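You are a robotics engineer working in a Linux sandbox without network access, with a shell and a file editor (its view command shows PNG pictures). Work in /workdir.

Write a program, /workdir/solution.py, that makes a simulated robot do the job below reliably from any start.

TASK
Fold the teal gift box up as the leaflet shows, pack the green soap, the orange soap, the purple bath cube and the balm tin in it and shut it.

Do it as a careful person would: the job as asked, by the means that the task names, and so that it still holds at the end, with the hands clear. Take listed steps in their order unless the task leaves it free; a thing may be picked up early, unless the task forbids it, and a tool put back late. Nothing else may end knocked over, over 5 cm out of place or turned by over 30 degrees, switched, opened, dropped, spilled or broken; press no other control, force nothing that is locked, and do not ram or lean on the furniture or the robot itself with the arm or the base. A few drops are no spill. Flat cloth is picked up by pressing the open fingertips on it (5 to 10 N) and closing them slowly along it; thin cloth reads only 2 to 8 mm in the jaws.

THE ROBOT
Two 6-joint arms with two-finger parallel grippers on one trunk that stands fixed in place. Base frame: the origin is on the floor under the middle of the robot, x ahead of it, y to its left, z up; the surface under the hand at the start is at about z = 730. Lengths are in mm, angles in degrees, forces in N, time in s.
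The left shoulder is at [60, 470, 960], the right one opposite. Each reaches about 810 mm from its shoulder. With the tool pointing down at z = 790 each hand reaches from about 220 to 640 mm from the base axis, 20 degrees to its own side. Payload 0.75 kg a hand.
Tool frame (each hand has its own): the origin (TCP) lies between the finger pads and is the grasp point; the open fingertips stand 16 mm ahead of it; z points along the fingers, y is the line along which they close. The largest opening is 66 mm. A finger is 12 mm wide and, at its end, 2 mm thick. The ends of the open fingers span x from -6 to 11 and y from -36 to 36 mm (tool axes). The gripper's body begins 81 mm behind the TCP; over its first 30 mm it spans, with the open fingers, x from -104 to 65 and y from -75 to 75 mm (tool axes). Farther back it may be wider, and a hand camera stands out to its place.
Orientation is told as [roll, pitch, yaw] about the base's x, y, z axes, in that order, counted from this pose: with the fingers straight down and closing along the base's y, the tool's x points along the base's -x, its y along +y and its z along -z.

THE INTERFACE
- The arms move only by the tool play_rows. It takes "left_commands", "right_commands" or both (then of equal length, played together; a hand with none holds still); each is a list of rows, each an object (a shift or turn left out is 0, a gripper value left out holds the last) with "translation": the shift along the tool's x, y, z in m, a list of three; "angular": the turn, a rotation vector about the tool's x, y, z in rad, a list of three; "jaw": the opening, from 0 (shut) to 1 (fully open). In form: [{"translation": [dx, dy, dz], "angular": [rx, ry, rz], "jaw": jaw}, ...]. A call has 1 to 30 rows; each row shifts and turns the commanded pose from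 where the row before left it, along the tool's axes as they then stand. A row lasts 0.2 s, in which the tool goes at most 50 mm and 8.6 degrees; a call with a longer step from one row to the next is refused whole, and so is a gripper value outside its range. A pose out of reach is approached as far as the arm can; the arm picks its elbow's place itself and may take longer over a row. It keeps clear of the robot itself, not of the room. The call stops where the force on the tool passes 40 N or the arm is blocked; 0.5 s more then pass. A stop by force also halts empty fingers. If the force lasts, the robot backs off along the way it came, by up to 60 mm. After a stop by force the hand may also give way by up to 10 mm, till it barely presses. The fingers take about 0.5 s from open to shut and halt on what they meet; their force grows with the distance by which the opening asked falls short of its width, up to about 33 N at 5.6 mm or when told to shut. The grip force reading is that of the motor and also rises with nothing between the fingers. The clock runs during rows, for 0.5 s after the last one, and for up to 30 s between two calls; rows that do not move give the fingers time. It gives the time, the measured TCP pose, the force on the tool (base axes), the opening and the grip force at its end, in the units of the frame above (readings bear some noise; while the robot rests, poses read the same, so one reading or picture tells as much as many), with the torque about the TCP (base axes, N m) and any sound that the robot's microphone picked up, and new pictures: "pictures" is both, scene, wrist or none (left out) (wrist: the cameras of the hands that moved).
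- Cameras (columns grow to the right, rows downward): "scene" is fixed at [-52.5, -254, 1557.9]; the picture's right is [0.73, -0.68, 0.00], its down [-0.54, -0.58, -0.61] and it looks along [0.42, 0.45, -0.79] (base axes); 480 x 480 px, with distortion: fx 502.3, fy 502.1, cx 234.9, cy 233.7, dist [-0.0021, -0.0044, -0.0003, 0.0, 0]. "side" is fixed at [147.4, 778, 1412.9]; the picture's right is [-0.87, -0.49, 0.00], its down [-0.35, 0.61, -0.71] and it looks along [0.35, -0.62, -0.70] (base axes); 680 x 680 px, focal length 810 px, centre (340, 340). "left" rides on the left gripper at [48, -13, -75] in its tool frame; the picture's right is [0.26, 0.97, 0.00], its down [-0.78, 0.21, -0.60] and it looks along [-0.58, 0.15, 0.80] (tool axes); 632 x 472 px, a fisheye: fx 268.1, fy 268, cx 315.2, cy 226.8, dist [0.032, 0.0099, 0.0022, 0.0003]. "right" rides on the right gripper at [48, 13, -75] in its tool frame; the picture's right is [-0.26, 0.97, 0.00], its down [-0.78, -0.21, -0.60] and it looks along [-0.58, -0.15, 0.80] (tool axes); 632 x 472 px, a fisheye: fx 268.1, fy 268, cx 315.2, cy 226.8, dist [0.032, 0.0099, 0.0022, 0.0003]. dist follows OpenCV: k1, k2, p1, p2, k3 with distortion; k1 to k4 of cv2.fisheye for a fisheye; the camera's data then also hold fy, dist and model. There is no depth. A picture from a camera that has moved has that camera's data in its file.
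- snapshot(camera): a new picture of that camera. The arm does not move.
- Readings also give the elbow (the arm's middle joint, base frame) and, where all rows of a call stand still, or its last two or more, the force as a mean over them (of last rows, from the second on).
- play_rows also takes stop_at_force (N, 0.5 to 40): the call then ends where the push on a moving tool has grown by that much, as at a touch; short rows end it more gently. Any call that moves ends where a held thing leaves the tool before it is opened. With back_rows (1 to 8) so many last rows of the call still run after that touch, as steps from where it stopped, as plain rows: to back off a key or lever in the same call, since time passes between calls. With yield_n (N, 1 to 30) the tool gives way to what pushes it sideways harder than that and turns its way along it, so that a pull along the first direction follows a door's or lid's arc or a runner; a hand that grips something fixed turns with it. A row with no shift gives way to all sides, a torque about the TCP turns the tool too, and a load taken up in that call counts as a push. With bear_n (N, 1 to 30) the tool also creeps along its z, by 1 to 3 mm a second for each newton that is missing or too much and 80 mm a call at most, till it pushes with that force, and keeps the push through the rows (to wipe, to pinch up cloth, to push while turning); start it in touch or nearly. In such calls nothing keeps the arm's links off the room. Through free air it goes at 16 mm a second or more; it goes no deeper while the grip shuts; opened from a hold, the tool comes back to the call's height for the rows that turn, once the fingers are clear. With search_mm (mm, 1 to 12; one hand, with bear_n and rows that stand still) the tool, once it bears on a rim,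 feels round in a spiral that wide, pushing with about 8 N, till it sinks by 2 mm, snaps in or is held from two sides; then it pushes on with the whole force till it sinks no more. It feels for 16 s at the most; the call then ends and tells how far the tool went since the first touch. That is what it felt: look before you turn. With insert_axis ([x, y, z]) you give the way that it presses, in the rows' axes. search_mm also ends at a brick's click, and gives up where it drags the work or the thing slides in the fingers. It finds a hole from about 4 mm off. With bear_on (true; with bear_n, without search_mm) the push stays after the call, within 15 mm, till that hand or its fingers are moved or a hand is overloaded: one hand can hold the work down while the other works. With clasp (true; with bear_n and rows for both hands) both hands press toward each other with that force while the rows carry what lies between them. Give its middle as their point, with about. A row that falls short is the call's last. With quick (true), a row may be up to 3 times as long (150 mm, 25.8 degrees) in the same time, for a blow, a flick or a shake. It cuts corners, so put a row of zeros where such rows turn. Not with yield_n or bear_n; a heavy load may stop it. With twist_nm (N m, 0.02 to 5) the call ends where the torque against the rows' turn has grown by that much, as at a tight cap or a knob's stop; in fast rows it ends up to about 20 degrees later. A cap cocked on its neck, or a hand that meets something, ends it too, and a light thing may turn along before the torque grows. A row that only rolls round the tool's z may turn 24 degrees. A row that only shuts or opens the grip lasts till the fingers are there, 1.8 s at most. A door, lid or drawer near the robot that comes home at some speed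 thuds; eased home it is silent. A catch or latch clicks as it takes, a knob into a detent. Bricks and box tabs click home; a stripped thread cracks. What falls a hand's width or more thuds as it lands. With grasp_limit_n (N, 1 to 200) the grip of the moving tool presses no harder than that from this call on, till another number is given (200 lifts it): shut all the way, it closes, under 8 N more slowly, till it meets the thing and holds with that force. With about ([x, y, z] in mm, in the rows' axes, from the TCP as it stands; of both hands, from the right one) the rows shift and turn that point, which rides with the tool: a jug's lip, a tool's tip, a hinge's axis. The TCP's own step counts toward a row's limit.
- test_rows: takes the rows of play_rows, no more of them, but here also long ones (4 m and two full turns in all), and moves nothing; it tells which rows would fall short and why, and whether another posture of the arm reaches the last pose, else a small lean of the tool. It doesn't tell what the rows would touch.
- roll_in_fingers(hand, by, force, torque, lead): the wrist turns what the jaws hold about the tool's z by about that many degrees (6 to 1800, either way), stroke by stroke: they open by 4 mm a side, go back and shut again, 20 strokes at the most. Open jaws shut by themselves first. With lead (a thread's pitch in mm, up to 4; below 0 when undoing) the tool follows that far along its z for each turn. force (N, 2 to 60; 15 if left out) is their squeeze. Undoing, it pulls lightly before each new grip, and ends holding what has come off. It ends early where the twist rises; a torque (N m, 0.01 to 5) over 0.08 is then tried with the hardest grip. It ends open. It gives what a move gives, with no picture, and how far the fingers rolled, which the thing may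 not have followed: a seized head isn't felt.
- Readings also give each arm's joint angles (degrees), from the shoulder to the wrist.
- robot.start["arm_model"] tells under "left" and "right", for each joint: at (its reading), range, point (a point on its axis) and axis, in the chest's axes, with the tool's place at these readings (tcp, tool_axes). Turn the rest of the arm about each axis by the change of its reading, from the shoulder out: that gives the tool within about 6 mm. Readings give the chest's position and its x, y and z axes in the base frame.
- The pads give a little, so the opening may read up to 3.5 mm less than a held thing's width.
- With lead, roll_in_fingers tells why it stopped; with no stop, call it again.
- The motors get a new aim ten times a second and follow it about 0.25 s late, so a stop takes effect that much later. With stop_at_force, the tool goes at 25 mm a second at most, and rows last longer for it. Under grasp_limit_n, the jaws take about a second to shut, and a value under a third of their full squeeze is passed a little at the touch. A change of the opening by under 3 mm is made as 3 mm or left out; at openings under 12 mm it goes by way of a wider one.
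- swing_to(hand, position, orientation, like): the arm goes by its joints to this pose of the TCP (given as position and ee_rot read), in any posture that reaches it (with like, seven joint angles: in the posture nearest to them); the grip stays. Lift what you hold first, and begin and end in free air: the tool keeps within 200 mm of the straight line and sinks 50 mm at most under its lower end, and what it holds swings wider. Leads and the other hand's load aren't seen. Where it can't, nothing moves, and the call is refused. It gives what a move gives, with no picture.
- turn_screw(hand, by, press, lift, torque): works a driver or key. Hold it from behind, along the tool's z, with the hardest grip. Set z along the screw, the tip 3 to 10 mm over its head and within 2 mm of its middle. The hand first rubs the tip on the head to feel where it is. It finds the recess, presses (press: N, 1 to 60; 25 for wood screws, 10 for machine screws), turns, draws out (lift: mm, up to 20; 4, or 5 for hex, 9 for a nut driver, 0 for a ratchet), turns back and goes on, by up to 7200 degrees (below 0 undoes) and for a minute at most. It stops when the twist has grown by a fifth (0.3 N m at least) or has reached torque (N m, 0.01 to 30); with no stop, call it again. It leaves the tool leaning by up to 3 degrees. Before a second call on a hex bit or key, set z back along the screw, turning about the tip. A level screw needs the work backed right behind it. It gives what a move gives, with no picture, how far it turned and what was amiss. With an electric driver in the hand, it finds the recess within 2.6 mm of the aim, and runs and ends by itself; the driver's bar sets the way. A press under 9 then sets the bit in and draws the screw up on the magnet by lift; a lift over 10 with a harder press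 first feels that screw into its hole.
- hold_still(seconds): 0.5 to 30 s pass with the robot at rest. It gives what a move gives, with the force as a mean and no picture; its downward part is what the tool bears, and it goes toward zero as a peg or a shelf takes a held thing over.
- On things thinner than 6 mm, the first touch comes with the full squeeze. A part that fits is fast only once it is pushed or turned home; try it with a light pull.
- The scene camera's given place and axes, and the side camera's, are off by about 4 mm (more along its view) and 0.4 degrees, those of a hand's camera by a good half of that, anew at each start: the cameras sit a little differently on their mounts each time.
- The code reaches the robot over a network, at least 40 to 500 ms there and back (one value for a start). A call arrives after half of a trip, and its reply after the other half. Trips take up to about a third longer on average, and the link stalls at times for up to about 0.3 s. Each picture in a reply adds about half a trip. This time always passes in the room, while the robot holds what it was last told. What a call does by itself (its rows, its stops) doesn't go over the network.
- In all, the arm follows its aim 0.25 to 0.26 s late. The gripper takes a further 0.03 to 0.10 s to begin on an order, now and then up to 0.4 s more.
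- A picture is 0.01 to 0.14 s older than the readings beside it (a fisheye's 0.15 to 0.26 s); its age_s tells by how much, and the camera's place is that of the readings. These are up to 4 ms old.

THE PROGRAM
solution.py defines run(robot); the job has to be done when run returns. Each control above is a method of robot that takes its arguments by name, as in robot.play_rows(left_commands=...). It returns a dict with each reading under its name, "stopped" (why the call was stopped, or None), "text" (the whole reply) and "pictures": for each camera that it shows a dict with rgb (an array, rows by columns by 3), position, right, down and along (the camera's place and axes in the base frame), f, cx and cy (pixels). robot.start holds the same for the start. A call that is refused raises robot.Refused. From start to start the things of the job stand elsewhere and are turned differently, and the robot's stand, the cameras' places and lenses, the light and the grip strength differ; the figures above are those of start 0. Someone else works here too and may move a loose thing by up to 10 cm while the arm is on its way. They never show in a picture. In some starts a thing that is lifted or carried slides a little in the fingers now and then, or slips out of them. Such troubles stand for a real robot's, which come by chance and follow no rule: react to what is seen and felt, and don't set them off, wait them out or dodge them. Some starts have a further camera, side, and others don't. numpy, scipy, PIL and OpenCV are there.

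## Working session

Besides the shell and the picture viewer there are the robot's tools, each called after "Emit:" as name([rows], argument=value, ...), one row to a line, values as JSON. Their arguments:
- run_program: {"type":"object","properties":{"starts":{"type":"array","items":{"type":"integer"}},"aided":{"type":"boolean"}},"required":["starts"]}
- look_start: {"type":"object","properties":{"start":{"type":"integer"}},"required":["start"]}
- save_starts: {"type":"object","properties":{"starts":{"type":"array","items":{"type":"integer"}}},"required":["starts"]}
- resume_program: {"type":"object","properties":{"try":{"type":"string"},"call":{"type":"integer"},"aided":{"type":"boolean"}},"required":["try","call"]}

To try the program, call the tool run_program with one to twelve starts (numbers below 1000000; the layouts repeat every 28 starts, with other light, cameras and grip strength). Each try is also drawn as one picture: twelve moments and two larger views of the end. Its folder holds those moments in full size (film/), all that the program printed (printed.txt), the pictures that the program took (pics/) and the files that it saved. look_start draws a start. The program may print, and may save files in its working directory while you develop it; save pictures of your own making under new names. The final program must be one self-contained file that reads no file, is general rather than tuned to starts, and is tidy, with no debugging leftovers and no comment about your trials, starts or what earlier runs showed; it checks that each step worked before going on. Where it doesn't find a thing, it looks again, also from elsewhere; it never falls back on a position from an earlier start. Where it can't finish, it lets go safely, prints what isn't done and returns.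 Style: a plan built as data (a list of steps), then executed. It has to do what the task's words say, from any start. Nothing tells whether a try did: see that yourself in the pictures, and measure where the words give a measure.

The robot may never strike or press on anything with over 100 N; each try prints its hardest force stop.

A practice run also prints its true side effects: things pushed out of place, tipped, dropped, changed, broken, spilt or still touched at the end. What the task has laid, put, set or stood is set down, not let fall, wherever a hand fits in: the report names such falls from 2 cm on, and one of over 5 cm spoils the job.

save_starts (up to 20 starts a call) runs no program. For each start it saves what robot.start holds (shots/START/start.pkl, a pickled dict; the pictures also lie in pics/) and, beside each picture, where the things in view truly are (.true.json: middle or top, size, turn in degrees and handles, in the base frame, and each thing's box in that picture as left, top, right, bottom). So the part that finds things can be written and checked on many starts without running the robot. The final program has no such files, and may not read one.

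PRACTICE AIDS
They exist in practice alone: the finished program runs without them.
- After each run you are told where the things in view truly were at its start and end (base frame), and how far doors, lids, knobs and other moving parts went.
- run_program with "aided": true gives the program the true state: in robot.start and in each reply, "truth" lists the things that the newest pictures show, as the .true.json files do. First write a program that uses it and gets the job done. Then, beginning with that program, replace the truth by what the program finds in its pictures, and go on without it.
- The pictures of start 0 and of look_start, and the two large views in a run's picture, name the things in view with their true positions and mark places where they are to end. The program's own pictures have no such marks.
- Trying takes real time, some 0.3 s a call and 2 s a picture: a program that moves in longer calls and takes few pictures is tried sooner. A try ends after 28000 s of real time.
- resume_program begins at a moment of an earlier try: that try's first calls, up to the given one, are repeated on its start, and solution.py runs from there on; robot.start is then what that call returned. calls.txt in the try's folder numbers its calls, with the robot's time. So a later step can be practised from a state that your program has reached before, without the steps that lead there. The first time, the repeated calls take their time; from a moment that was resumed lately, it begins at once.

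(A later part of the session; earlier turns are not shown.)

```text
start 75: the program ran to its end; ended at 154 s after 118 calls; force stops 0; side effects: none; picture: runs/046_start75/film.png
truly, at the start (base frame, mm): teal gift box middle [380.0, 225.0, 731.0], turned -8.0 degrees; green soap middle [463.0, -88.0, 747.0], turned -146.0 degrees; teal gift box inside top [380.0, 226.0, 732.0], turned -8.0 degrees; orange soap middle [346.0, -58.0, 747.0], turned -153.0 degrees; purple bath cube middle [388.0, -131.0, 747.0], turned -144.0 degrees; balm tin middle [421.0, -15.0, 747.0], turned -150.0 degrees; teal gift box front wall middle [368.0, 139.0, 731.0], turned to -0.0 degrees (shut 90.0, open 0.0); teal gift box wall top middle [364.0, 110.0, 731.0], turned to -0.0 degrees (shut 90.0, open 0.0); teal gift box inner wall middle [360.0, 81.0, 731.0], turned to 0.0 degrees (shut 90.0, open 0.0); teal gift box right front ear middle [485.0, 123.0, 731.0], turned to -0.0 degrees (shut 90.0, open 0.0); teal gift box right side middle [497.0, 209.0, 731.0], turned to -0.0 degrees (shut 90.0, open 0.0); teal gift box left front ear middle [251.0, 155.0, 731.0], turned to -0.0 degrees (shut 90.0, open 0.0); teal gift box left side middle [263.0, 241.0, 731.0], turned to -0.0 degrees (shut 90.0, open 0.0); teal gift box back wall middle [392.0, 311.0, 731.0], turned to -0.0 degrees (shut 90.0, open 0.0); teal gift box right back ear middle [508.0, 294.0, 731.0], turned to 0.0 degrees (shut 90.0, open 0.0); teal gift box left back ear middle [275.0, 326.0, 731.0], turned to 0.0 degrees (shut 90.0, open 0.0)
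truly, at the end (base frame, mm): teal gift box middle [362.0, 229.0, 731.0], turned -12.0 degrees; green soap middle [463.0, -88.0, 747.0], turned -146.0 degrees; teal gift box inside top [362.0, 230.0, 732.0], turned -12.0 degrees; orange soap middle [346.0, -58.0, 747.0], turned -153.0 degrees; purple bath cube middle [388.0, -131.0, 747.0], turned -144.0 degrees; balm tin middle [421.0, -15.0, 747.0], turned -150.0 degrees; teal gift box left lid wing middle [291.0, 420.0, 732.0], turned to 3.0 degrees (shut 90.0, open 0.0); teal gift box lid middle [396.0, 395.0, 731.0], turned to 0.0 degrees (shut 90.0, open 0.0); teal gift box lid flap middle [411.0, 471.0, 739.0], turned to 19.4 degrees (shut 90.0, open 0.0); teal gift box left back ear middle [264.0, 337.0, 731.0], turned to -0.0 degrees (shut 90.0, open 0.0); teal gift box back wall middle [379.0, 314.0, 731.0], turned to 0.0 degrees (shut 90.0, open 0.0); teal gift box left side middle [246.0, 253.0, 731.0], turned to 0.1 degrees (shut 90.0, open 0.0); teal gift box right lid wing middle [501.0, 377.0, 733.0], turned to 6.8 degrees (shut 90.0, open 0.0); teal gift box right back ear middle [494.0, 290.0, 731.0], turned to 0.1 degrees (shut 90.0, open 0.0); bamboo soap board middle [404.0, -73.0, 734.0], turned -150.0 degrees; teal gift box left front ear middle [229.0, 168.0, 731.0], turned to 0.7 degrees (shut 90.0, open 0.0)
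truly, parts that move: teal gift box front wall turns from 90 (shut) to 0 (open) degrees: -0 at the start, -0.3 to 0.1 on the way, 0 at the end; teal gift box wall top turns from 90 (shut) to 0 (open) degrees: -0 at the start, -0.6 to 10.8 on the way, -0.6 at the end; teal gift box inner wall turns from 90 (shut) to 0 (open) degrees: 0 at the start, -0.2 to 39.1 on the way, 12.2 at the end; teal gift box right front ear turns from 90 (shut) to 0 (open) degrees: -0 at the start, -0 to 0.2 on the way, 0.2 at the end; teal gift box right side turns from 90 (shut) to 0 (open) degrees: -0 at the start, -0 to 0.1 on the way, 0 at the end; teal gift box left front ear turns from 90 (shut) to 0 (open) degrees: -0 at the start, -0 to 0.7 on the way, 0.7 at the end; teal gift box left side turns from 90 (shut) to 0 (open) degrees: -0 at the start, -0 to 0.1 on the way, 0.1 at the end; teal gift box back wall turns from 90 (shut) to 0 (open) degrees: -0 at the start, -0 to -0 on the way, 0 at the end

start 103: the program ran to its end; ended at 179 s after 116 calls; force stops 2, the hardest at 47 N; side effects: none; picture: runs/046_start103/film.png
truly, at the start (base frame, mm): teal gift box middle [380.0, 225.0, 731.0], turned -8.0 degrees; green soap middle [463.0, -88.0, 747.0], turned -146.0 degrees; teal gift box inside top [380.0, 226.0, 732.0], turned -8.0 degrees; orange soap middle [346.0, -58.0, 747.0], turned -153.0 degrees; purple bath cube middle [388.0, -131.0, 747.0], turned -144.0 degrees; balm tin middle [421.0, -15.0, 747.0], turned -150.0 degrees; bamboo soap board middle [404.0, -73.0, 734.0], turned -150.0 degrees; teal gift box front wall middle [368.0, 139.0, 731.0], turned to -0.0 degrees (shut 90.0, open 0.0); teal gift box wall top middle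 [364.0, 110.0, 731.0], turned to -0.0 degrees (shut 90.0, open 0.0); teal gift box right side middle [497.0, 209.0, 731.0], turned to -0.0 degrees (shut 90.0, open 0.0); teal gift box right front ear middle [485.0, 123.0, 731.0], turned to -0.0 degrees (shut 90.0, open 0.0); teal gift box inner wall middle [360.0, 81.0, 731.0], turned to 0.0 degrees (shut 90.0, open 0.0); teal gift box back wall middle [392.0, 311.0, 731.0], turned to -0.0 degrees (shut 90.0, open 0.0); teal gift box right back ear middle [508.0, 294.0, 731.0], turned to 0.0 degrees (shut 90.0, open 0.0); teal gift box left side middle [263.0, 241.0, 731.0], turned to -0.0 degrees (shut 90.0, open 0.0); teal gift box left front ear middle [251.0, 155.0, 731.0], turned to -0.0 degrees (shut 90.0, open 0.0)
truly, at the end (base frame, mm): teal gift box middle [358.0, 236.0, 731.0], turned -10.0 degrees; green soap middle [463.0, -88.0, 747.0], turned -146.0 degrees; teal gift box inside top [358.0, 237.0, 732.0], turned -10.0 degrees; orange soap middle [346.0, -58.0, 747.0], turned -153.0 degrees; purple bath cube middle [388.0, -131.0, 747.0], turned -144.0 degrees; balm tin middle [421.0, -15.0, 747.0], turned -150.0 degrees; teal gift box left lid wing middle [284.0, 425.0, 731.0], turned to 1.0 degrees (shut 90.0, open 0.0); teal gift box lid middle [389.0, 403.0, 731.0], turned to 0.0 degrees (shut 90.0, open 0.0); teal gift box lid flap middle [403.0, 480.0, 731.0], turned to 0.4 degrees (shut 90.0, open 0.0); teal gift box left back ear middle [258.0, 342.0, 731.0], turned to 0.0 degrees (shut 90.0, open 0.0); teal gift box back wall middle [374.0, 321.0, 731.0], turned to -0.0 degrees (shut 90.0, open 0.0); teal gift box left side middle [242.0, 257.0, 731.0], turned to 0.0 degrees (shut 90.0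, open 0.0); teal gift box right lid wing middle [495.0, 386.0, 731.0], turned to 0.1 degrees (shut 90.0, open 0.0); teal gift box right back ear middle [489.0, 299.0, 734.0], turned to 0.1 degrees (shut 90.0, open 0.0); bamboo soap board middle [404.0, -73.0, 734.0], turned -150.0 degrees; teal gift box right side middle [474.0, 214.0, 734.0], turned to 5.6 degrees (shut 90.0, open 0.0)
truly, parts that move: teal gift box front wall turns from 90 (shut) to 0 (open) degrees: -0 at the start, -0.1 to -0 on the way, 0 at the end; teal gift box wall top turns from 90 (shut) to 0 (open) degrees: -0 at the start, -0 to 4.1 on the way, 0 at the end; teal gift box right side turns from 90 (shut) to 0 (open) degrees: -0 at the start, -0 to 16 on the way, 5.6 at the end; teal gift box right front ear turns from 90 (shut) to 0 (open) degrees: -0 at the start, -0 to 0.1 on the way, 0.1 at the end; teal gift box inner wall turns from 90 (shut) to 0 (open) degrees: 0 at the start, -0.2 to 13.6 on the way, 0.2 at the end; teal gift box back wall turns from 90 (shut) to 0 (open) degrees: -0 at the start, -0.1 to -0 on the way, -0 at the end; teal gift box right back ear turns from 90 (shut) to 0 (open) degrees: 0 at the start, 0 to 0.1 on the way, 0.1 at the end; teal gift box left side turns from 90 (shut) to 0 (open) degrees: -0 at the start, -0 to -0 on the way, 0 at the end

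start 21: the program ran to its end; ended at 165 s after 127 calls; force stops 0; side effects: none; picture: runs/046_start21/film.png
truly, at the start (base frame, mm): teal gift box middle [449.0, 206.0, 731.0], turned -23.0 degrees; green soap middle [346.0, -134.0, 747.0], turned 20.0 degrees; teal gift box inside top [450.0, 207.0, 732.0], turned -23.0 degrees; orange soap middle [453.0, -191.0, 747.0], turned 13.0 degrees; purple bath cube middle [429.0, -110.0, 747.0], turned 22.0 degrees; balm tin middle [370.0, -215.0, 747.0], turned 16.0 degrees; teal gift box left front ear middle [307.0, 172.0, 731.0], turned to -0.0 degrees (shut 90.0, open 0.0); teal gift box left side middle [340.0, 252.0, 731.0], turned to -0.0 degrees (shut 90.0, open 0.0); teal gift box front wall middle [416.0, 126.0, 731.0], turned to -0.0 degrees (shut 90.0, open 0.0); teal gift box wall top middle [404.0, 99.0, 731.0], turned to 0.0 degrees (shut 90.0, open 0.0); teal gift box inner wall middle [393.0, 72.0, 731.0], turned to 0.0 degrees (shut 90.0, open 0.0); teal gift box left back ear middle [374.0, 331.0, 731.0], turned to 0.0 degrees (shut 90.0, open 0.0); teal gift box back wall middle [483.0, 286.0, 731.0], turned to -0.0 degrees (shut 90.0, open 0.0); teal gift box right front ear middle [524.0, 80.0, 731.0], turned to -0.0 degrees (shut 90.0, open 0.0); teal gift box right side middle [558.0, 160.0, 731.0], turned to -0.0 degrees (shut 90.0, open 0.0); bamboo soap board middle [400.0, -162.0, 734.0], turned 16.0 degrees
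truly, at the end (base frame, mm): teal gift box middle [443.0, 206.0, 731.0], turned -23.0 degrees; green soap middle [346.0, -134.0, 747.0], turned 20.0 degrees; teal gift box inside top [444.0, 207.0, 732.0], turned -23.0 degrees; orange soap middle [453.0, -191.0, 747.0], turned 13.0 degrees; purple bath cube middle [429.0, -110.0, 747.0], turned 22.0 degrees; balm tin middle [370.0, -215.0, 747.0], turned 16.0 degrees; teal gift box left lid wing middle [411.0, 406.0, 732.0], turned to 4.1 degrees (shut 90.0, open 0.0); teal gift box left back ear middle [369.0, 330.0, 739.0], turned to 0.0 degrees (shut 90.0, open 0.0); teal gift box lid middle [509.0, 362.0, 731.0], turned to 0.0 degrees (shut 90.0, open 0.0); teal gift box lid flap middle [539.0, 435.0, 732.0], turned to 3.3 degrees (shut 90.0, open 0.0); teal gift box back wall middle [477.0, 285.0, 731.0], turned to -0.0 degrees (shut 90.0, open 0.0); teal gift box left side middle [335.0, 251.0, 739.0], turned to 17.0 degrees (shut 90.0, open 0.0); bamboo soap board middle [400.0, -162.0, 734.0], turned 16.0 degrees; teal gift box right lid wing middle [609.0, 324.0, 732.0], turned to 1.5 degrees (shut 90.0, open 0.0); teal gift box right back ear middle [585.0, 239.0, 731.0], turned to 0.0 degrees (shut 90.0, open 0.0); teal gift box left front ear middle [302.0, 171.0, 739.0], turned to 0.2 degrees (shut 90.0, open 0.0)
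truly, parts that move: teal gift box left front ear turns from 90 (shut) to 0 (open) degrees: -0 at the start, -0 to 0.2 on the way, 0.2 at the end; teal gift box left side turns from 90 (shut) to 0 (open) degrees: -0 at the start, -0 to 19.3 on the way, 17 at the end; teal gift box front wall turns from 90 (shut) to 0 (open) degrees: -0 at the start, -0 to 0.3 on the way, 0 at the end; teal gift box wall top turns from 90 (shut) to 0 (open) degrees: 0 at the start, 0 to 9.4 on the way, 0.2 at the end; teal gift box inner wall turns from 90 (shut) to 0 (open) degrees: 0 at the start, 0 to 9.7 on the way, 0 at the end; teal gift box left back ear turns from 90 (shut) to 0 (open) degrees: 0 at the start, 0 to 0 on the way, 0 at the end; teal gift box back wall turns from 90 (shut) to 0 (open) degrees: -0 at the start, -0.1 to 0.1 on the way, -0 at the end; teal gift box right front ear turns from 90 (shut) to 0 (open) degrees: -0 at the start, -0 to -0 on the way, 0 at the end

start 49: the program ran to its end; ended at 173 s after 132 calls; force stops 0; side effects: none; picture: runs/046_start49/film.png
truly, at the start (base frame, mm): teal gift box middle [449.0, 206.0, 731.0], turned -23.0 degrees; green soap middle [346.0, -134.0, 747.0], turned 20.0 degrees; teal gift box inside top [450.0, 207.0, 732.0], turned -23.0 degrees; orange soap middle [453.0, -191.0, 747.0], turned 13.0 degrees; purple bath cube middle [429.0, -110.0, 747.0], turned 22.0 degrees; balm tin middle [370.0, -215.0, 747.0], turned 16.0 degrees; bamboo soap board middle [400.0, -162.0, 734.0], turned 16.0 degrees; teal gift box left front ear middle [307.0, 172.0, 731.0], turned to -0.0 degrees (shut 90.0, open 0.0); teal gift box inner wall middle [393.0, 72.0, 731.0], turned to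 0.0 degrees (shut 90.0, open 0.0); teal gift box left side middle [340.0, 252.0, 731.0], turned to -0.0 degrees (shut 90.0, open 0.0); teal gift box front wall middle [416.0, 126.0, 731.0], turned to -0.0 degrees (shut 90.0, open 0.0); teal gift box wall top middle [404.0, 99.0, 731.0], turned to 0.0 degrees (shut 90.0, open 0.0); teal gift box right front ear middle [524.0, 80.0, 731.0], turned to -0.0 degrees (shut 90.0, open 0.0); teal gift box left back ear middle [374.0, 331.0, 731.0], turned to 0.0 degrees (shut 90.0, open 0.0); teal gift box back wall middle [483.0, 286.0, 731.0], turned to -0.0 degrees (shut 90.0, open 0.0); teal gift box right side middle [558.0, 160.0, 731.0], turned to -0.0 degrees (shut 90.0, open 0.0)
truly, at the end (base frame, mm): teal gift box middle [440.0, 201.0, 731.0], turned -22.0 degrees; green soap middle [346.0, -134.0, 747.0], turned 20.0 degrees; teal gift box inside top [440.0, 202.0, 732.0], turned -22.0 degrees; orange soap middle [453.0, -191.0, 747.0], turned 13.0 degrees; purple bath cube middle [429.0, -110.0, 747.0], turned 22.0 degrees; balm tin middle [370.0, -215.0, 747.0], turned 16.0 degrees; teal gift box left lid wing middle [404.0, 401.0, 732.0], turned to 2.7 degrees (shut 90.0, open 0.0); teal gift box left back ear middle [364.0, 324.0, 740.0], turned to 0.1 degrees (shut 90.0, open 0.0); teal gift box lid middle [502.0, 359.0, 731.0], turned to 0.0 degrees (shut 90.0, open 0.0); teal gift box lid flap middle [531.0, 432.0, 733.0], turned to 6.2 degrees (shut 90.0, open 0.0); teal gift box back wall middle [472.0, 282.0, 731.0], turned to -0.0 degrees (shut 90.0, open 0.0); teal gift box left side middle [332.0, 244.0, 740.0], turned to 20.3 degrees (shut 90.0, open 0.0); bamboo soap board middle [400.0,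 -162.0, 734.0], turned 16.0 degrees; teal gift box right lid wing middle [603.0, 322.0, 733.0], turned to 6.0 degrees (shut 90.0, open 0.0); teal gift box right back ear middle [581.0, 238.0, 731.0], turned to 0.0 degrees (shut 90.0, open 0.0); teal gift box left front ear middle [300.0, 163.0, 740.0], turned to 0.1 degrees (shut 90.0, open 0.0)
truly, parts that move: teal gift box left front ear turns from 90 (shut) to 0 (open) degrees: -0 at the start, -0 to 0.1 on the way, 0.1 at the end; teal gift box inner wall turns from 90 (shut) to 0 (open) degrees: 0 at the start, -0.1 to 37.3 on the way, 15 at the end; teal gift box left side turns from 90 (shut) to 0 (open) degrees: -0 at the start, -0 to 47.9 on the way, 20.3 at the end; teal gift box front wall turns from 90 (shut) to 0 (open) degrees: -0 at the start, -0.1 to 0.1 on the way, 0 at the end; teal gift box wall top turns from 90 (shut) to 0 (open) degrees: 0 at the start, 0 to 13.1 on the way, 0.1 at the end; teal gift box right front ear turns from 90 (shut) to 0 (open) degrees: -0 at the start, -0 to 0.1 on the way, 0 at the end; teal gift box left back ear turns from 90 (shut) to 0 (open) degrees: 0 at the start, 0 to 0.1 on the way, 0.1 at the end; teal gift box back wall turns from 90 (shut) to 0 (open) degrees: -0 at the start, -0.1 to 0.1 on the way, -0 at the end
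```

```bash
cd /workdir; for d in runs/046_*; do sed "s/^/${d##*start} /" $d/lever.txt; done | grep -v "out of" | sort -k2,2 -k3,3 | sed 's/ | /|/g; s/ M[-0-9.]*//g' | cut -c1-190
```

```text
103 0 flap 0 drift-1|land w61.1 g1 F-0,21|sq w56.6 g11 F-2,24|r3 w56.6 g8 F1,11 a6|r8 w56.3 g8 F1,8 a12|r16 w45.4 g0 F-3,15 a0|r46 w41.3 g0 F5,11 a0
15 0 flap 0 drift-2|land w60.5 g0 F2,17|sq w54.1 g4 F-0,18|r3 w53.9 g6 F2,6 a6|r8 w44.9 g0 F-0,3 a0|r16 w44.0 g0 F2,12 a0|r46 w38.9 g0 F6,9 a0
19 0 iw 2 drift1|land w65.9 g0 F-3,22|sq w61.4 g10 F-7,20|r3 w61.4 g7 F7,10 a3|r8 w61.4 g7 F9,10 a6|r16 w61.0 g6 F8,8 a10|r46 w45.9 g0 F2,15 a2
21 0 iw 0 drift-5|land w64.7 g0 F-5,20|sq w60.3 g5 F0,20|r3 w59.2 g8 F9,9 a3|r8 w58.9 g7 F8,8 a5|r16 w58.6 g6 F9,7 a10|r46 w46.1 g0 F3,13 a0
47 0 iw 1 drift1|land w64.8 g0 F-11,23|sq w61.4 g11 F-8,23|r3 w61.2 g7 F6,12 a2|r8 w61.2 g8 F8,11 a6|r16 w60.7 g6 F8,10 a10|r46 w45.6 g0 F2,14 a1
49 0 iw 15 drift-5|land w65.8 g0 F-7,23|sq w61.0 g7 F-7,22|r3 w60.7 g7 F8,12 a2|r8 w60.7 g6 F7,11 a5|r16 w60.0 g6 F4,12 a10|r46 w53.5 g5 F7,17 a37
71 0 iw 3 drift-9|land w65.5 g0 F-8,20|sq w60.5 g7 F-6,18|r3 w60.2 g7 F11,8 a3|r8 w60.1 g6 F10,8 a5|r16 w59.8 g6 F6,6 a10|r46 w44.9 g0 F2,16 a3
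99 0 iw 0 drift-7|land w65.1 g0 F-4,19|sq w59.4 g5 F-4,19|r3 w59.1 g7 F11,8 a3|r8 w58.9 g7 F9,7 a5|r16 w58.8 g6 F9,7 a10|r46 w44.2 g0 F2,16 a0
43 0 ls 6 drift4|land w64.8 g0 F3,22|sq w61.4 g13 F5,21|r3 w61.4 g7 F7,19 a6|r8 w61.2 g6 F8,18 a11|r16 w60.5 g6 F8,20 a20|r46 w46.1 g0 F9,13 a6
43 1 llw 0 drift-2|land w60.7 g0 F5,23|sq w53.2 g1 F1,14|r3 w48.1 g10 F7,17 a6|r8 w44.9 g0 F7,12 a0|r16 w44.5 g0 F9,9 a0|r46 w40.5 g0 F11,9 a0
75 1 llw 3 drift-4|land w60.6 g0 F9,25|sq w53.0 g4 F5,17|r3 w50.9 g16 F10,18 a6|r8 w49.0 g10 F10,15 a12|r16 w48.1 g6 F11,11 a20|r46 w40.1 g0 F9,7 a3
103 1 rlw 0 drift-11|land w61.4 g0 F-4,22|sq w55.7 g7 F-3,18|r3 w47.4 g6 F14,5 a5|r8 w47.0 g5 F12,7 a10|r16 w44.2 g0 F13,4 a0|r46 w39.0 g0 F7,12 a0
15 1 rlw 3 drift-13|land w61.6 g0 F-15,21|sq w57.0 g8 F-9,20|r3 w49.1 g6 F13,5 a6|r8 w48.8 g6 F13,6 a10|r16 w47.3 g6 F11,5 a18|r46 w42.5 g0 F7,13 a3
19 1 rs 0 drift-10|land w65.1 g0 F-4,19|sq w59.2 g3 F-2,21|r3 w53.6 g10 F14,6 a5|r8 w48.8 g0 F14,6 a0|r16 w48.8 g0 F12,6 a0|r46 w47.7 g0 F8,12 a0
47 1 rs 1 drift-6|land w65.3 g0 F8,19|sq w60.2 g8 F-2,20|r3 w50.9 g0 F13,7 a1|r8 w50.6 g0 F13,6 a1|r16 w50.4 g0 F12,6 a1|r46 w45.6 g0 F6,13 a1
71 1 rs 0 drift-13|land w64.7 g0 F-13,17|sq w60.7 g7 F-9,18|r3 w50.0 g0 F11,6 a0|r8 w49.0 g0 F12,6 a0|r16 w48.4 g0 F13,5 a0|r46 w47.6 g0 F5,13 a0
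99 1 rs 0 drift-9|land w65.3 g0 F3,19|sq w60.5 g8 F5,20|r3 w53.6 g9 F14,7 a5|r8 w49.1 g0 F12,6 a0|r16 w48.8 g0 F12,5 a0|r46 w47.7 g0 F7,13 a0
19 2 flap 26 drift-15|land w61.4 g0 F0,23|sq w57.7 g12 F5,24|r3 w57.4 g6 F7,8 a6|r8 w57.0 g6 F5,8 a12|r16 w56.2 g6 F7,20 a22|r46 w51.4 g7 F9,26 a58
21 2 flap 3 drift-7|land w61.2 g1 F-3,17|sq w57.4 g10 F5,19|r3 w56.3 g8 F7,7 a5|r8 w56.0 g8 F8,7 a11|r16 w44.7 g0 F2,7 a3|r46 w38.3 g0 F1,15 a3
47 2 flap 19 drift-14|land w61.4 g0 F1,21|sq w56.9 g10 F5,23|r3 w56.2 g6 F6,9 a6|r8 w55.9 g8 F5,7 a12|r16 w55.2 g7 F6,21 a21|r46 w50.6 g7 F10,22 a56
49 2 flap 6 drift-10|land w61.2 g0 F-3,19|sq w55.4 g6 F8,17|r3 w53.0 g6 F9,8 a4|r8 w52.8 g6 F8,8 a10|r16 w52.3 g7 F7,9 a19|r46 w41.3 g0 F3,17 a6
71 2 flap 1 drift-3|land w61.1 g0 F1,20|sq w56.8 g9 F7,23|r3 w45.0 g0 F2,7 a1|r8 w44.9 g0 F1,4 a1|r16 w44.2 g0 F4,15 a1|r46 w42.5 g0 F8,17 a1
99 2 flap 0 drift-5|land w60.8 g0 F1,21|sq w56.9 g9 F7,25|r3 w56.0 g7 F6,8 a5|r8 w55.8 g7 F5,10 a12|r16 w43.9 g0 F1,19 a0|r46 w42.4 g0 F6,17 a0
43 2 iw 2 drift-9|land w66.0 g0 F1,20|sq w60.0 g8 F10,17|r3 w58.7 g10 F8,9 a2|r8 w58.7 g9 F11,11 a5|r16 w58.1 g7 F11,11 a10|r46 w46.6 g0 F3,18 a2
75 2 iw 12 drift-9|land w65.2 g0 F-4,19|sq w59.3 g8 F6,15|r3 w58.1 g6 F10,8 a2|r8 w58.0 g6 F13,9 a5|r16 w57.8 g6 F12,8 a9|r46 w53.4 g6 F6,17 a39
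15 2 ls 0 drift-8|land w65.3 g0 F-1,26|sq w60.1 g7 F6,24|r3 w59.6 g7 F13,19 a5|r8 w58.3 g6 F10,18 a10|r16 w50.8 g0 F6,8 a0|r46 w45.1 g0 F12,14 a0
103 3 llw 1 drift-5|land w62.1 g0 F1,30|sq w55.0 g5 F15,31|r3 w45.1 g0 F8,6 a1|r8 w44.8 g0 F9,9 a1|r16 w45.4 g0 F7,3 a1|r46 w41.6 g0 F8,8 a1
15 3 llw 0 drift-7|land w62.3 g1 F7,24|sq w56.8 g9 F16,35|r3 w44.2 g0 F10,13 a0|r8 w43.8 g0 F12,15 a0|r16 w44.0 g0 F10,11 a0|r46 w42.7 g0 F11,15 a0
19 3 rlw 0 drift-12|land w60.7 g0 F-1,24|sq w54.4 g2 F1,18|r3 w44.0 g0 F14,8 a0|r8 w44.0 g0 F14,8 a0|r16 w43.7 g0 F13,8 a0|r46 w42.5 g0 F10,16 a0
47 3 rlw 3 drift-13|land w60.7 g0 F-9,21|sq w54.0 g2 F1,18|r3 w47.0 g4 F15,7 a4|r8 w47.0 g4 F13,8 a9|r16 w46.8 g3 F13,7 a18|r46 w41.8 g0 F9,14 a3
49 3 rlw 6 drift-11|land w61.4 g0 F-21,19|sq w54.7 g3 F-2,14|r3 w48.0 g5 F23,8 a5|r8 w47.8 g5 F21,8 a10|r16 w47.5 g6 F18,8 a18|r46 w41.5 g0 F8,9 a6
71 3 rlw 20 drift-6|land w59.8 g0 F-15,22|sq w53.4 g0 F-1,18|r3 w46.6 g2 F15,8 a5|r8 w46.6 g2 F13,8 a9|r16 w46.3 g1 F13,7 a18|r46 w43.4 g7 F9,14 a46
99 3 rlw 1 drift-14|land w60.7 g0 F0,20|sq w53.8 g2 F2,14|r3 w46.1 g1 F14,8 a4|r8 w46.0 g0 F13,8 a9|r16 w46.0 g2 F12,8 a1|r46 w39.1 g0 F7,13 a1
43 3 rs 0 drift-14|land w64.8 g0 F0,21|sq w58.1 g4 F1,15|r3 w48.8 g0 F14,10 a0|r8 w48.5 g0 F15,9 a0|r16 w48.3 g0 F13,8 a0|r46 w47.6 g0 F2,18 a0
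75 3 rs 0 drift-12|land w65.4 g0 F-6,19|sq w58.7 g3 F7,17|r3 w48.6 g0 F14,8 a0|r8 w48.5 g0 F15,7 a0|r16 w48.3 g0 F13,8 a0|r46 w47.3 g0 F7,16 a0
43 4 flap 1 drift-8|land w61.0 g0 F2,28|sq w56.4 g13 F-3,27|r3 w56.3 g12 F2,14 a6|r8 w56.1 g12 F1,12 a12|r16 w43.5 g0 F1,20 a0|r46 w41.7 g0 F7,23 a0
75 4 flap 20 drift-11|land w61.4 g0 F1,27|sq w56.8 g14 F-2,29|r3 w56.6 g12 F2,16 a6|r8 w56.4 g12 F3,12 a12|r16 w54.7 g11 F2,23 a22|r46 w41.8 g0 F6,15 a20
103 4 iw 0 drift-9|land w65.3 g0 F0,25|sq w61.4 g11 F-4,22|r3 w61.4 g10 F10,10 a3|r8 w52.2 g7 F8,7 a7|r16 w50.9 g5 F10,9 a14|r46 w46.7 g0 F6,15 a0
15 4 iw 1 drift-6|land w66.0 g0 F-2,24|sq w61.4 g9 F-8,24|r3 w61.2 g10 F12,13 a3|r8 w60.9 g10 F12,12 a6|r16 w48.6 g0 F5,14 a-0|r46 w46.2 g0 F6,20 a-0
21 4 ls 17 drift-4|land w63.8 g0 F7,29|sq w58.0 g1 F6,22|r3 w55.7 g12 F7,20 a6|r8 w55.7 g12 F9,20 a10|r16 w55.4 g10 F13,21 a19|r46 w44.7 g0 F15,13 a17
49 4 ls 20 drift-4|land w64.8 g0 F-1,31|sq w59.0 g3 F-4,23|r3 w58.8 g11 F7,22 a5|r8 w58.3 g11 F9,22 a11|r16 w58.1 g10 F9,20 a20|r46 w50.6 g5 F22,27 a48
71 4 ls 19 drift-6|land w65.5 g0 F0,28|sq w58.3 g2 F0,22|r3 w57.8 g12 F6,23 a6|r8 w57.6 g10 F7,22 a11|r16 w57.2 g12 F8,22 a20|r46 w51.2 g1 F10,18 a19
99 4 ls 13 drift-10|land w65.3 g0 F-0,29|sq w61.6 g10 F1,30|r3 w61.4 g12 F4,20 a6|r8 w61.0 g10 F5,20 a11|r16 w60.5 g11 F9,23 a20|r46 w43.9 g0 F14,20 a13
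19 5 llw 1 drift-8|land w61.0 g0 F1,24|sq w54.8 g2 F5,12|r3 w44.8 g0 F6,5 a1|r8 w44.8 g0 F7,4 a1|r16 w44.8 g0 F8,4 a1|r46 w40.7 g0 F12,10 a1
21 5 llw 4 drift-10|land w60.6 g0 F3,19|sq w55.7 g4 F9,20|r3 w50.2 g10 F13,13 a5|r8 w49.9 g10 F13,14 a10|r16 w48.4 g6 F14,12 a18|r46 w41.5 g0 F17,12 a4
47 5 llw 1 drift-10|land w60.7 g0 F1,20|sq w54.5 g4 F10,20|r3 w45.1 g0 F7,6 a1|r8 w44.6 g0 F9,8 a1|r16 w45.1 g0 F7,3 a1|r46 w40.6 g0 F11,10 a1
49 5 llw 3 drift-8|land w60.7 g0 F-1,18|sq w54.5 g4 F5,21|r3 w51.1 g14 F14,15 a5|r8 w48.2 g8 F15,13 a10|r16 w48.0 g6 F15,12 a18|r46 w42.7 g0 F18,15 a3
71 5 llw 0 drift-11|land w60.6 g0 F5,25|sq w55.8 g5 F11,27|r3 w49.3 g9 F10,12 a4|r8 w49.0 g9 F11,13 a10|r16 w44.6 g0 F9,8 a0|r46 w39.4 g0 F11,10 a0
99 5 llw 0 drift-11|land w61.0 g0 F10,23|sq w53.6 g2 F9,17|r3 w48.5 g7 F13,15 a5|r8 w48.4 g6 F11,12 a10|r16 w45.0 g0 F9,7 a0|r46 w40.0 g0 F10,10 a0
43 5 rlw 1 drift-13|land w61.9 g0 F-5,20|sq w54.6 g4 F13,18|r3 w46.6 g6 F12,8 a3|r8 w44.2 g0 F13,11 a1|r16 w43.9 g0 F12,9 a1|r46 w39.4 g0 F7,17 a1
75 5 rlw 7 drift-15|land w61.9 g0 F8,21|sq w54.9 g7 F5,18|r3 w51.9 g10 F15,10 a4|r8 w48.3 g10 F14,11 a9|r16 w47.9 g8 F13,10 a18|r46 w41.2 g0 F10,18 a7
103 5 rs 5 drift-14|land w65.0 g0 F3,19|sq w59.2 g4 F13,14|r3 w50.9 g5 F14,7 a4|r8 w50.9 g5 F15,8 a8|r16 w50.9 g5 F13,9 a16|r46 w45.8 g0 F2,19 a3
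15 5 rs 0 drift-18|land w66.0 g0 F10,18|sq w58.7 g3 F12,16|r3 w49.1 g0 F13,9 a0|r8 w48.4 g0 F14,8 a0|r16 w48.4 g0 F13,8 a0|r46 w47.1 g0 F5,17 a0
```

```bash
cd /workdir; wc -l src/*.py; cat src/a_geometry.py src/b_blank.py
```

```text
  158 src/a_geometry.py
  100 src/b_blank.py
  105 src/c_picture.py
  216 src/d_world.py
  294 src/e_motion.py
   74 src/f_survey.py
  237 src/g_handling.py
  450 src/h_folding.py
  155 src/i_packing.py
   66 src/z_plan.py
 1855 total
import re
import time
from itertools import product

import cv2
import numpy as np
from scipy.spatial.transform import Rotation

X, Y, Z = np.eye(3)
TABLE = 730.0
HANDS = LEFT, RIGHT = "left", "right"


def vec(*values):
    return np.array(values, float)


def norm(v):
    return np.linalg.norm(v, axis=-1)


def sin(degrees):
    return np.sin(np.radians(degrees))


def cos(degrees):
    return np.cos(np.radians(degrees))


def polar(radius, degrees):
    """A point in the plane across the x axis, at an angle from y toward z."""
    return radius * vec(0, cos(degrees), sin(degrees))


def shift(x=0.0, y=0.0, z=0.0):
    pose = np.eye(4)
    pose[:3, 3] = x, y, z
    return pose


def turn(axis, degrees=None, about=None):
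    """Rotation about an axis through a point; with no angle, the axis is a rotation vector in degrees."""
    size = float(np.linalg.norm(axis))
    pose = np.eye(4)
    if size < 1e-12:
        return pose
    x, y, z = np.asarray(axis, float) / size
    angle = np.radians(size if degrees is None else degrees)
    cross = np.array([[0, -z, y], [z, 0, -x], [-y, x, 0]])
    pose[:3, :3] += np.sin(angle) * cross + (1 - np.cos(angle)) * cross @ cross
    if about is not None:
        pose[:3, 3] = about - pose[:3, :3] @ about
    return pose


def frame(axes, origin):
    """Pose from three nearly orthogonal axes and an origin."""
    u, _, v = np.linalg.svd(np.array(axes, float).T)
    pose = shift(*origin)
    pose[:3, :3] = u @ v
    return pose


def inverse(pose):
    out = np.eye(4)
    out[:3, :3] = pose[:3, :3].T
    out[:3, 3] = -pose[:3, :3].T @ pose[:3, 3]
    return out


def apply(pose, points):
    return np.asarray(points, float) @ pose[:3, :3].T + pose[:3, 3]


def difference(a, b):
    """Shift (mm) and rotation vector (degrees) that take pose a to pose b."""
    return b[:3, 3] - a[:3, 3], Rotation.from_matrix(b[:3, :3] @ a[:3, :3].T).as_rotvec(degrees=True)


def displaced(pose, move, spin=(0, 0, 0)):
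    return shift(*move) @ turn(spin, about=pose[:3, 3]) @ pose


def line(a, b, step=30.0, swing=6.0):
    """Evenly spaced poses after a, up to b."""
    move, spin = difference(a, b)
    count = int(np.ceil(max(norm(move) / step, norm(spin) / swing, 1e-6)))
    return [displaced(a, move * k / count, spin * k / count) for k in range(1, count + 1)]


def steps(first, last, size):
    """Evenly spaced values after first, up to last."""
    return np.linspace(first, last, int(np.ceil(max(abs(last - first) / size, 1e-6))) + 1)[1:]


def wrap(degrees):
    return (degrees + 180.0) % 360.0 - 180.0


DOWN = turn(Y, 180)
TIP = shift(3.5, 0, 16)
JOINTS = [0, 1, 3, 4, 5, 6]


def tool(x, y, z, yaw=0.0, lean_x=0.0, lean_y=0.0):
    """Fingertips at a point, pointing down, turned by yaw and with the wrist leaning toward x and y."""
    return shift(x, y, z) @ turn((-lean_y, lean_x, 0)) @ turn(Z, yaw) @ DOWN


class Chain:
    """Kinematics of one arm, from joint angles in degrees to the frame between the fingertips."""

    def __init__(self, model, chest):
        self.at = vec(*model["at"])[JOINTS]
        self.points = np.array(model["point"])[JOINTS] + chest
        self.axes = np.array(model["axis"])[JOINTS]
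        self.axes /= norm(self.axes)[:, None]
        self.limits = np.array(model["range"])[JOINTS]
        self.tip = frame(model["tool_axes"], model["tcp"] + chest) @ TIP
        self.shoulder = self.points[1]

    def forward(self, q):
        pose, points, axes = np.eye(4), [], []
        for point, axis, angle in zip(self.points, self.axes, q - self.at):
            points.append(apply(pose, point))
            axes.append(pose[:3, :3] @ axis)
            pose = pose @ turn(axis, angle, point)
        return pose @ self.tip, np.array(points), np.array(axes)

    def solve(self, goal, q=None):
        """Joint angles for a pose, near q or in the ordinary posture, and what is left of the distance."""
        fresh = q is None
        q = self.seed(goal) if fresh else q.copy()
        for _ in range(25):
            pose, points, axes = self.forward(q)
            move, spin = difference(pose, goal)
            error = np.r_[move, 3.5 * spin]
            if norm(error) < 0.02:
                break
            slope = np.hstack([np.radians(np.cross(axes, pose[:3, 3] - points)), 3.5 * axes]).T
            change = np.linalg.solve(slope.T @ slope + 0.006 * np.eye(6), slope.T @ error)
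            q += change * min(1.0, 25.0 / np.abs(change).max())
        if fresh:
            q[5] = wrap(q[5])
        return q, norm(error)

    def seed(self, goal):
        q = vec(self.at[0], 35, 85, 0, 60, 0)
        now = self.forward(q)[0][:3, 3] - self.shoulder
        wanted = apply(goal, (0, 0, -216)) - self.shoulder
        q[0] += self.axes[0, 2] * wrap(np.degrees(np.arctan2(wanted[1], wanted[0]) - np.arctan2(now[1], now[0])))
        pose, _, axes = self.forward(q)
        q[5] = np.degrees(np.arctan2(np.cross(pose[:3, 0], goal[:3, 0]) @ axes[5], pose[:3, 0] @ goal[:3, 0]))
        return q

    def margin(self, q):
        """Degrees left before the nearest joint limit or the wrist's straight posture."""
        return min((q - self.limits[:, 0]).min(), (self.limits[:, 1] - q).min(), q[4] - 10, q[2] - 16)
CARD = 1.5


def mirrored(outline):
    return [(-x, y) for x, y in outline][::-1]


def symmetric(outline):
    return outline + mirrored(outline)


SIDE = [(91, -57.2), (145, -57.2), (145, 57.2), (91, 57.2)]
BACK_EAR = [(93.7, 57.2), (143.5, 57.2), (143.5, 96), (133.5, 116.3), (93.7, 116.3)]
FRONT_EAR = [(x, -y) for x, y in BACK_EAR][::-1]
WING = [(87.3, 119), (96, 120.5), (105, 126.3), (115, 137), (125, 152.3), (134.5, 170.5), (134.5, 202.5), (87.3, 220.5)]

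# The blank laid flat, seen from its inside: x along the base, y toward the lid.
# Each panel has its parent, a point on its crease, the crease's axis and its outline.
PANELS = {
    "base": (None, (0, 0), (1, 0), symmetric([(91, -59.6), (91, 59.6)])),
    "right side": ("base", (91, 0), (0, -1), SIDE),
    "left side": ("base", (-91, 0), (0, 1), mirrored(SIDE)),
    "right front ear": ("right side", (118, -57.2), (-1, 0), FRONT_EAR),
    "left front ear": ("left side", (-118, -57.2), (-1, 0), mirrored(FRONT_EAR)),
    "right back ear": ("right side", (118, 57.2), (1, 0), BACK_EAR),
    "left back ear": ("left side", (-118, 57.2), (1, 0), mirrored(BACK_EAR)),
    "front wall": ("base", (0, -59.6), (-1, 0), symmetric([(91.5, -113.5), (91.5, -59.6)])),
    "wall top": ("front wall", (0, -113.5), (-1, 0), symmetric([(89, -118.4), (89, -113.5)])),
    "inner wall": ("wall top", (0, -118.4), (-1, 0), symmetric([(86, -171.5), (88.7, -118.4)])),
    "back wall": ("base", (0, 59.6), (1, 0), symmetric([(91, 59.6), (91, 113.5)])),
    "lid": ("back wall", (0, 113.5), (1, 0), symmetric([(87.3, 113.5), (87.3, 225.2)])),
    "lid flap": ("lid", (0, 225.2), (1, 0), symmetric([(83, 225.2), (72, 272)])),
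    "right lid wing": ("lid", (87.3, 186.5), (0, -1), WING),
    "left lid wing": ("lid", (-87.3, 186.5), (0, 1), mirrored(WING)),
}
NAMES = list(PANELS)
INDEX = {name: i for i, name in enumerate(NAMES)}
PARENT = [INDEX.get(PANELS[name][0]) for name in NAMES]
# A crease's frame has x along the crease, y toward the panel and z out of the parent's inside face.
CREASE = [frame([(*axis, 0), (-axis[1], axis[0], 0), Z], (*point, 0)) for _, point, axis, _ in PANELS.values()]

LENGTH = {name: apply(inverse(CREASE[INDEX[name]]), [(x, y, 0) for x, y in PANELS[name][3]])[:, 1].max() for name in NAMES}


def carried_by():
    """For each panel, which creases move it."""
    table = np.eye(len(NAMES), dtype=bool)
    for i in range(1, len(NAMES)):
        table[i] |= table[PARENT[i]]
    return table[:, 1:]


def borders():
    """Per panel its bounding lines; and points along all outlines, with their outward normals and panels."""
    lines = np.zeros((len(NAMES), 8, 3))
    lines[:, :, 2] = -1e3
    points, normals, owners = [], [], []
    for i, name in enumerate(NAMES):
        outline = np.array(PANELS[name][3], float)
        for j, (a, b) in enumerate(zip(outline, np.roll(outline, -1, 0))):
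            normal = vec(b[1] - a[1], a[0] - b[0]) / norm(b - a)
            lines[i, j] = *normal, -normal @ a
            count = max(1, int(norm(b - a) / 5))
            for k in range(count):
                x, y = a + (b - a) * (k + 0.5) / count
                if y < -171 and 30 < abs(x) < 71:
                    if not 37 < abs(x) < 64:
                        continue
                    y -= 2.3
                points.append((x, y, 0))
                normals.append((*normal, 0))
                owners.append(i)
    return lines, np.array(points), np.array(normals), np.array(owners)


CARRIED = carried_by()
BOUNDS, EDGE_POINTS, EDGE_NORMALS, EDGE_OWNERS = borders()


def placed_panels(base, angles):
    """For each panel, the pose that takes flat coordinates to the room."""
    poses = [base]
    for i in range(1, len(NAMES)):
        poses.append(poses[PARENT[i]] @ turn(CREASE[i][:3, 0], angles[i - 1], CREASE[i][:3, 3]))
    return np.array(poses)


def cast(poses, origin, rays, chosen=slice(None)):
    """How far along each ray each panel is met; infinite where it is missed."""
    poses, bounds = poses[chosen], BOUNDS[chosen]
    start = np.einsum("pji,pj->pi", poses[:, :3, :3], origin - poses[:, :3, 3])
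    way = rays @ poses[:, :3, :3]
    depth = -start[:, None, 2] / np.where(np.abs(way[..., 2]) < 1e-9, 1e-9, way[..., 2])
    hit = start[:, None, :2] + depth[..., None] * way[..., :2]
    outside = (hit @ bounds[:, :, :2].transpose(0, 2, 1) + bounds[:, None, :, 2]).max(2)
    return np.where((outside < 0) & (depth > 0), depth, np.inf)


def edge_points(poses):
    return np.einsum("nij,nj->ni", poses[EDGE_OWNERS, :3, :3], EDGE_POINTS) + poses[EDGE_OWNERS, :3, 3]
```

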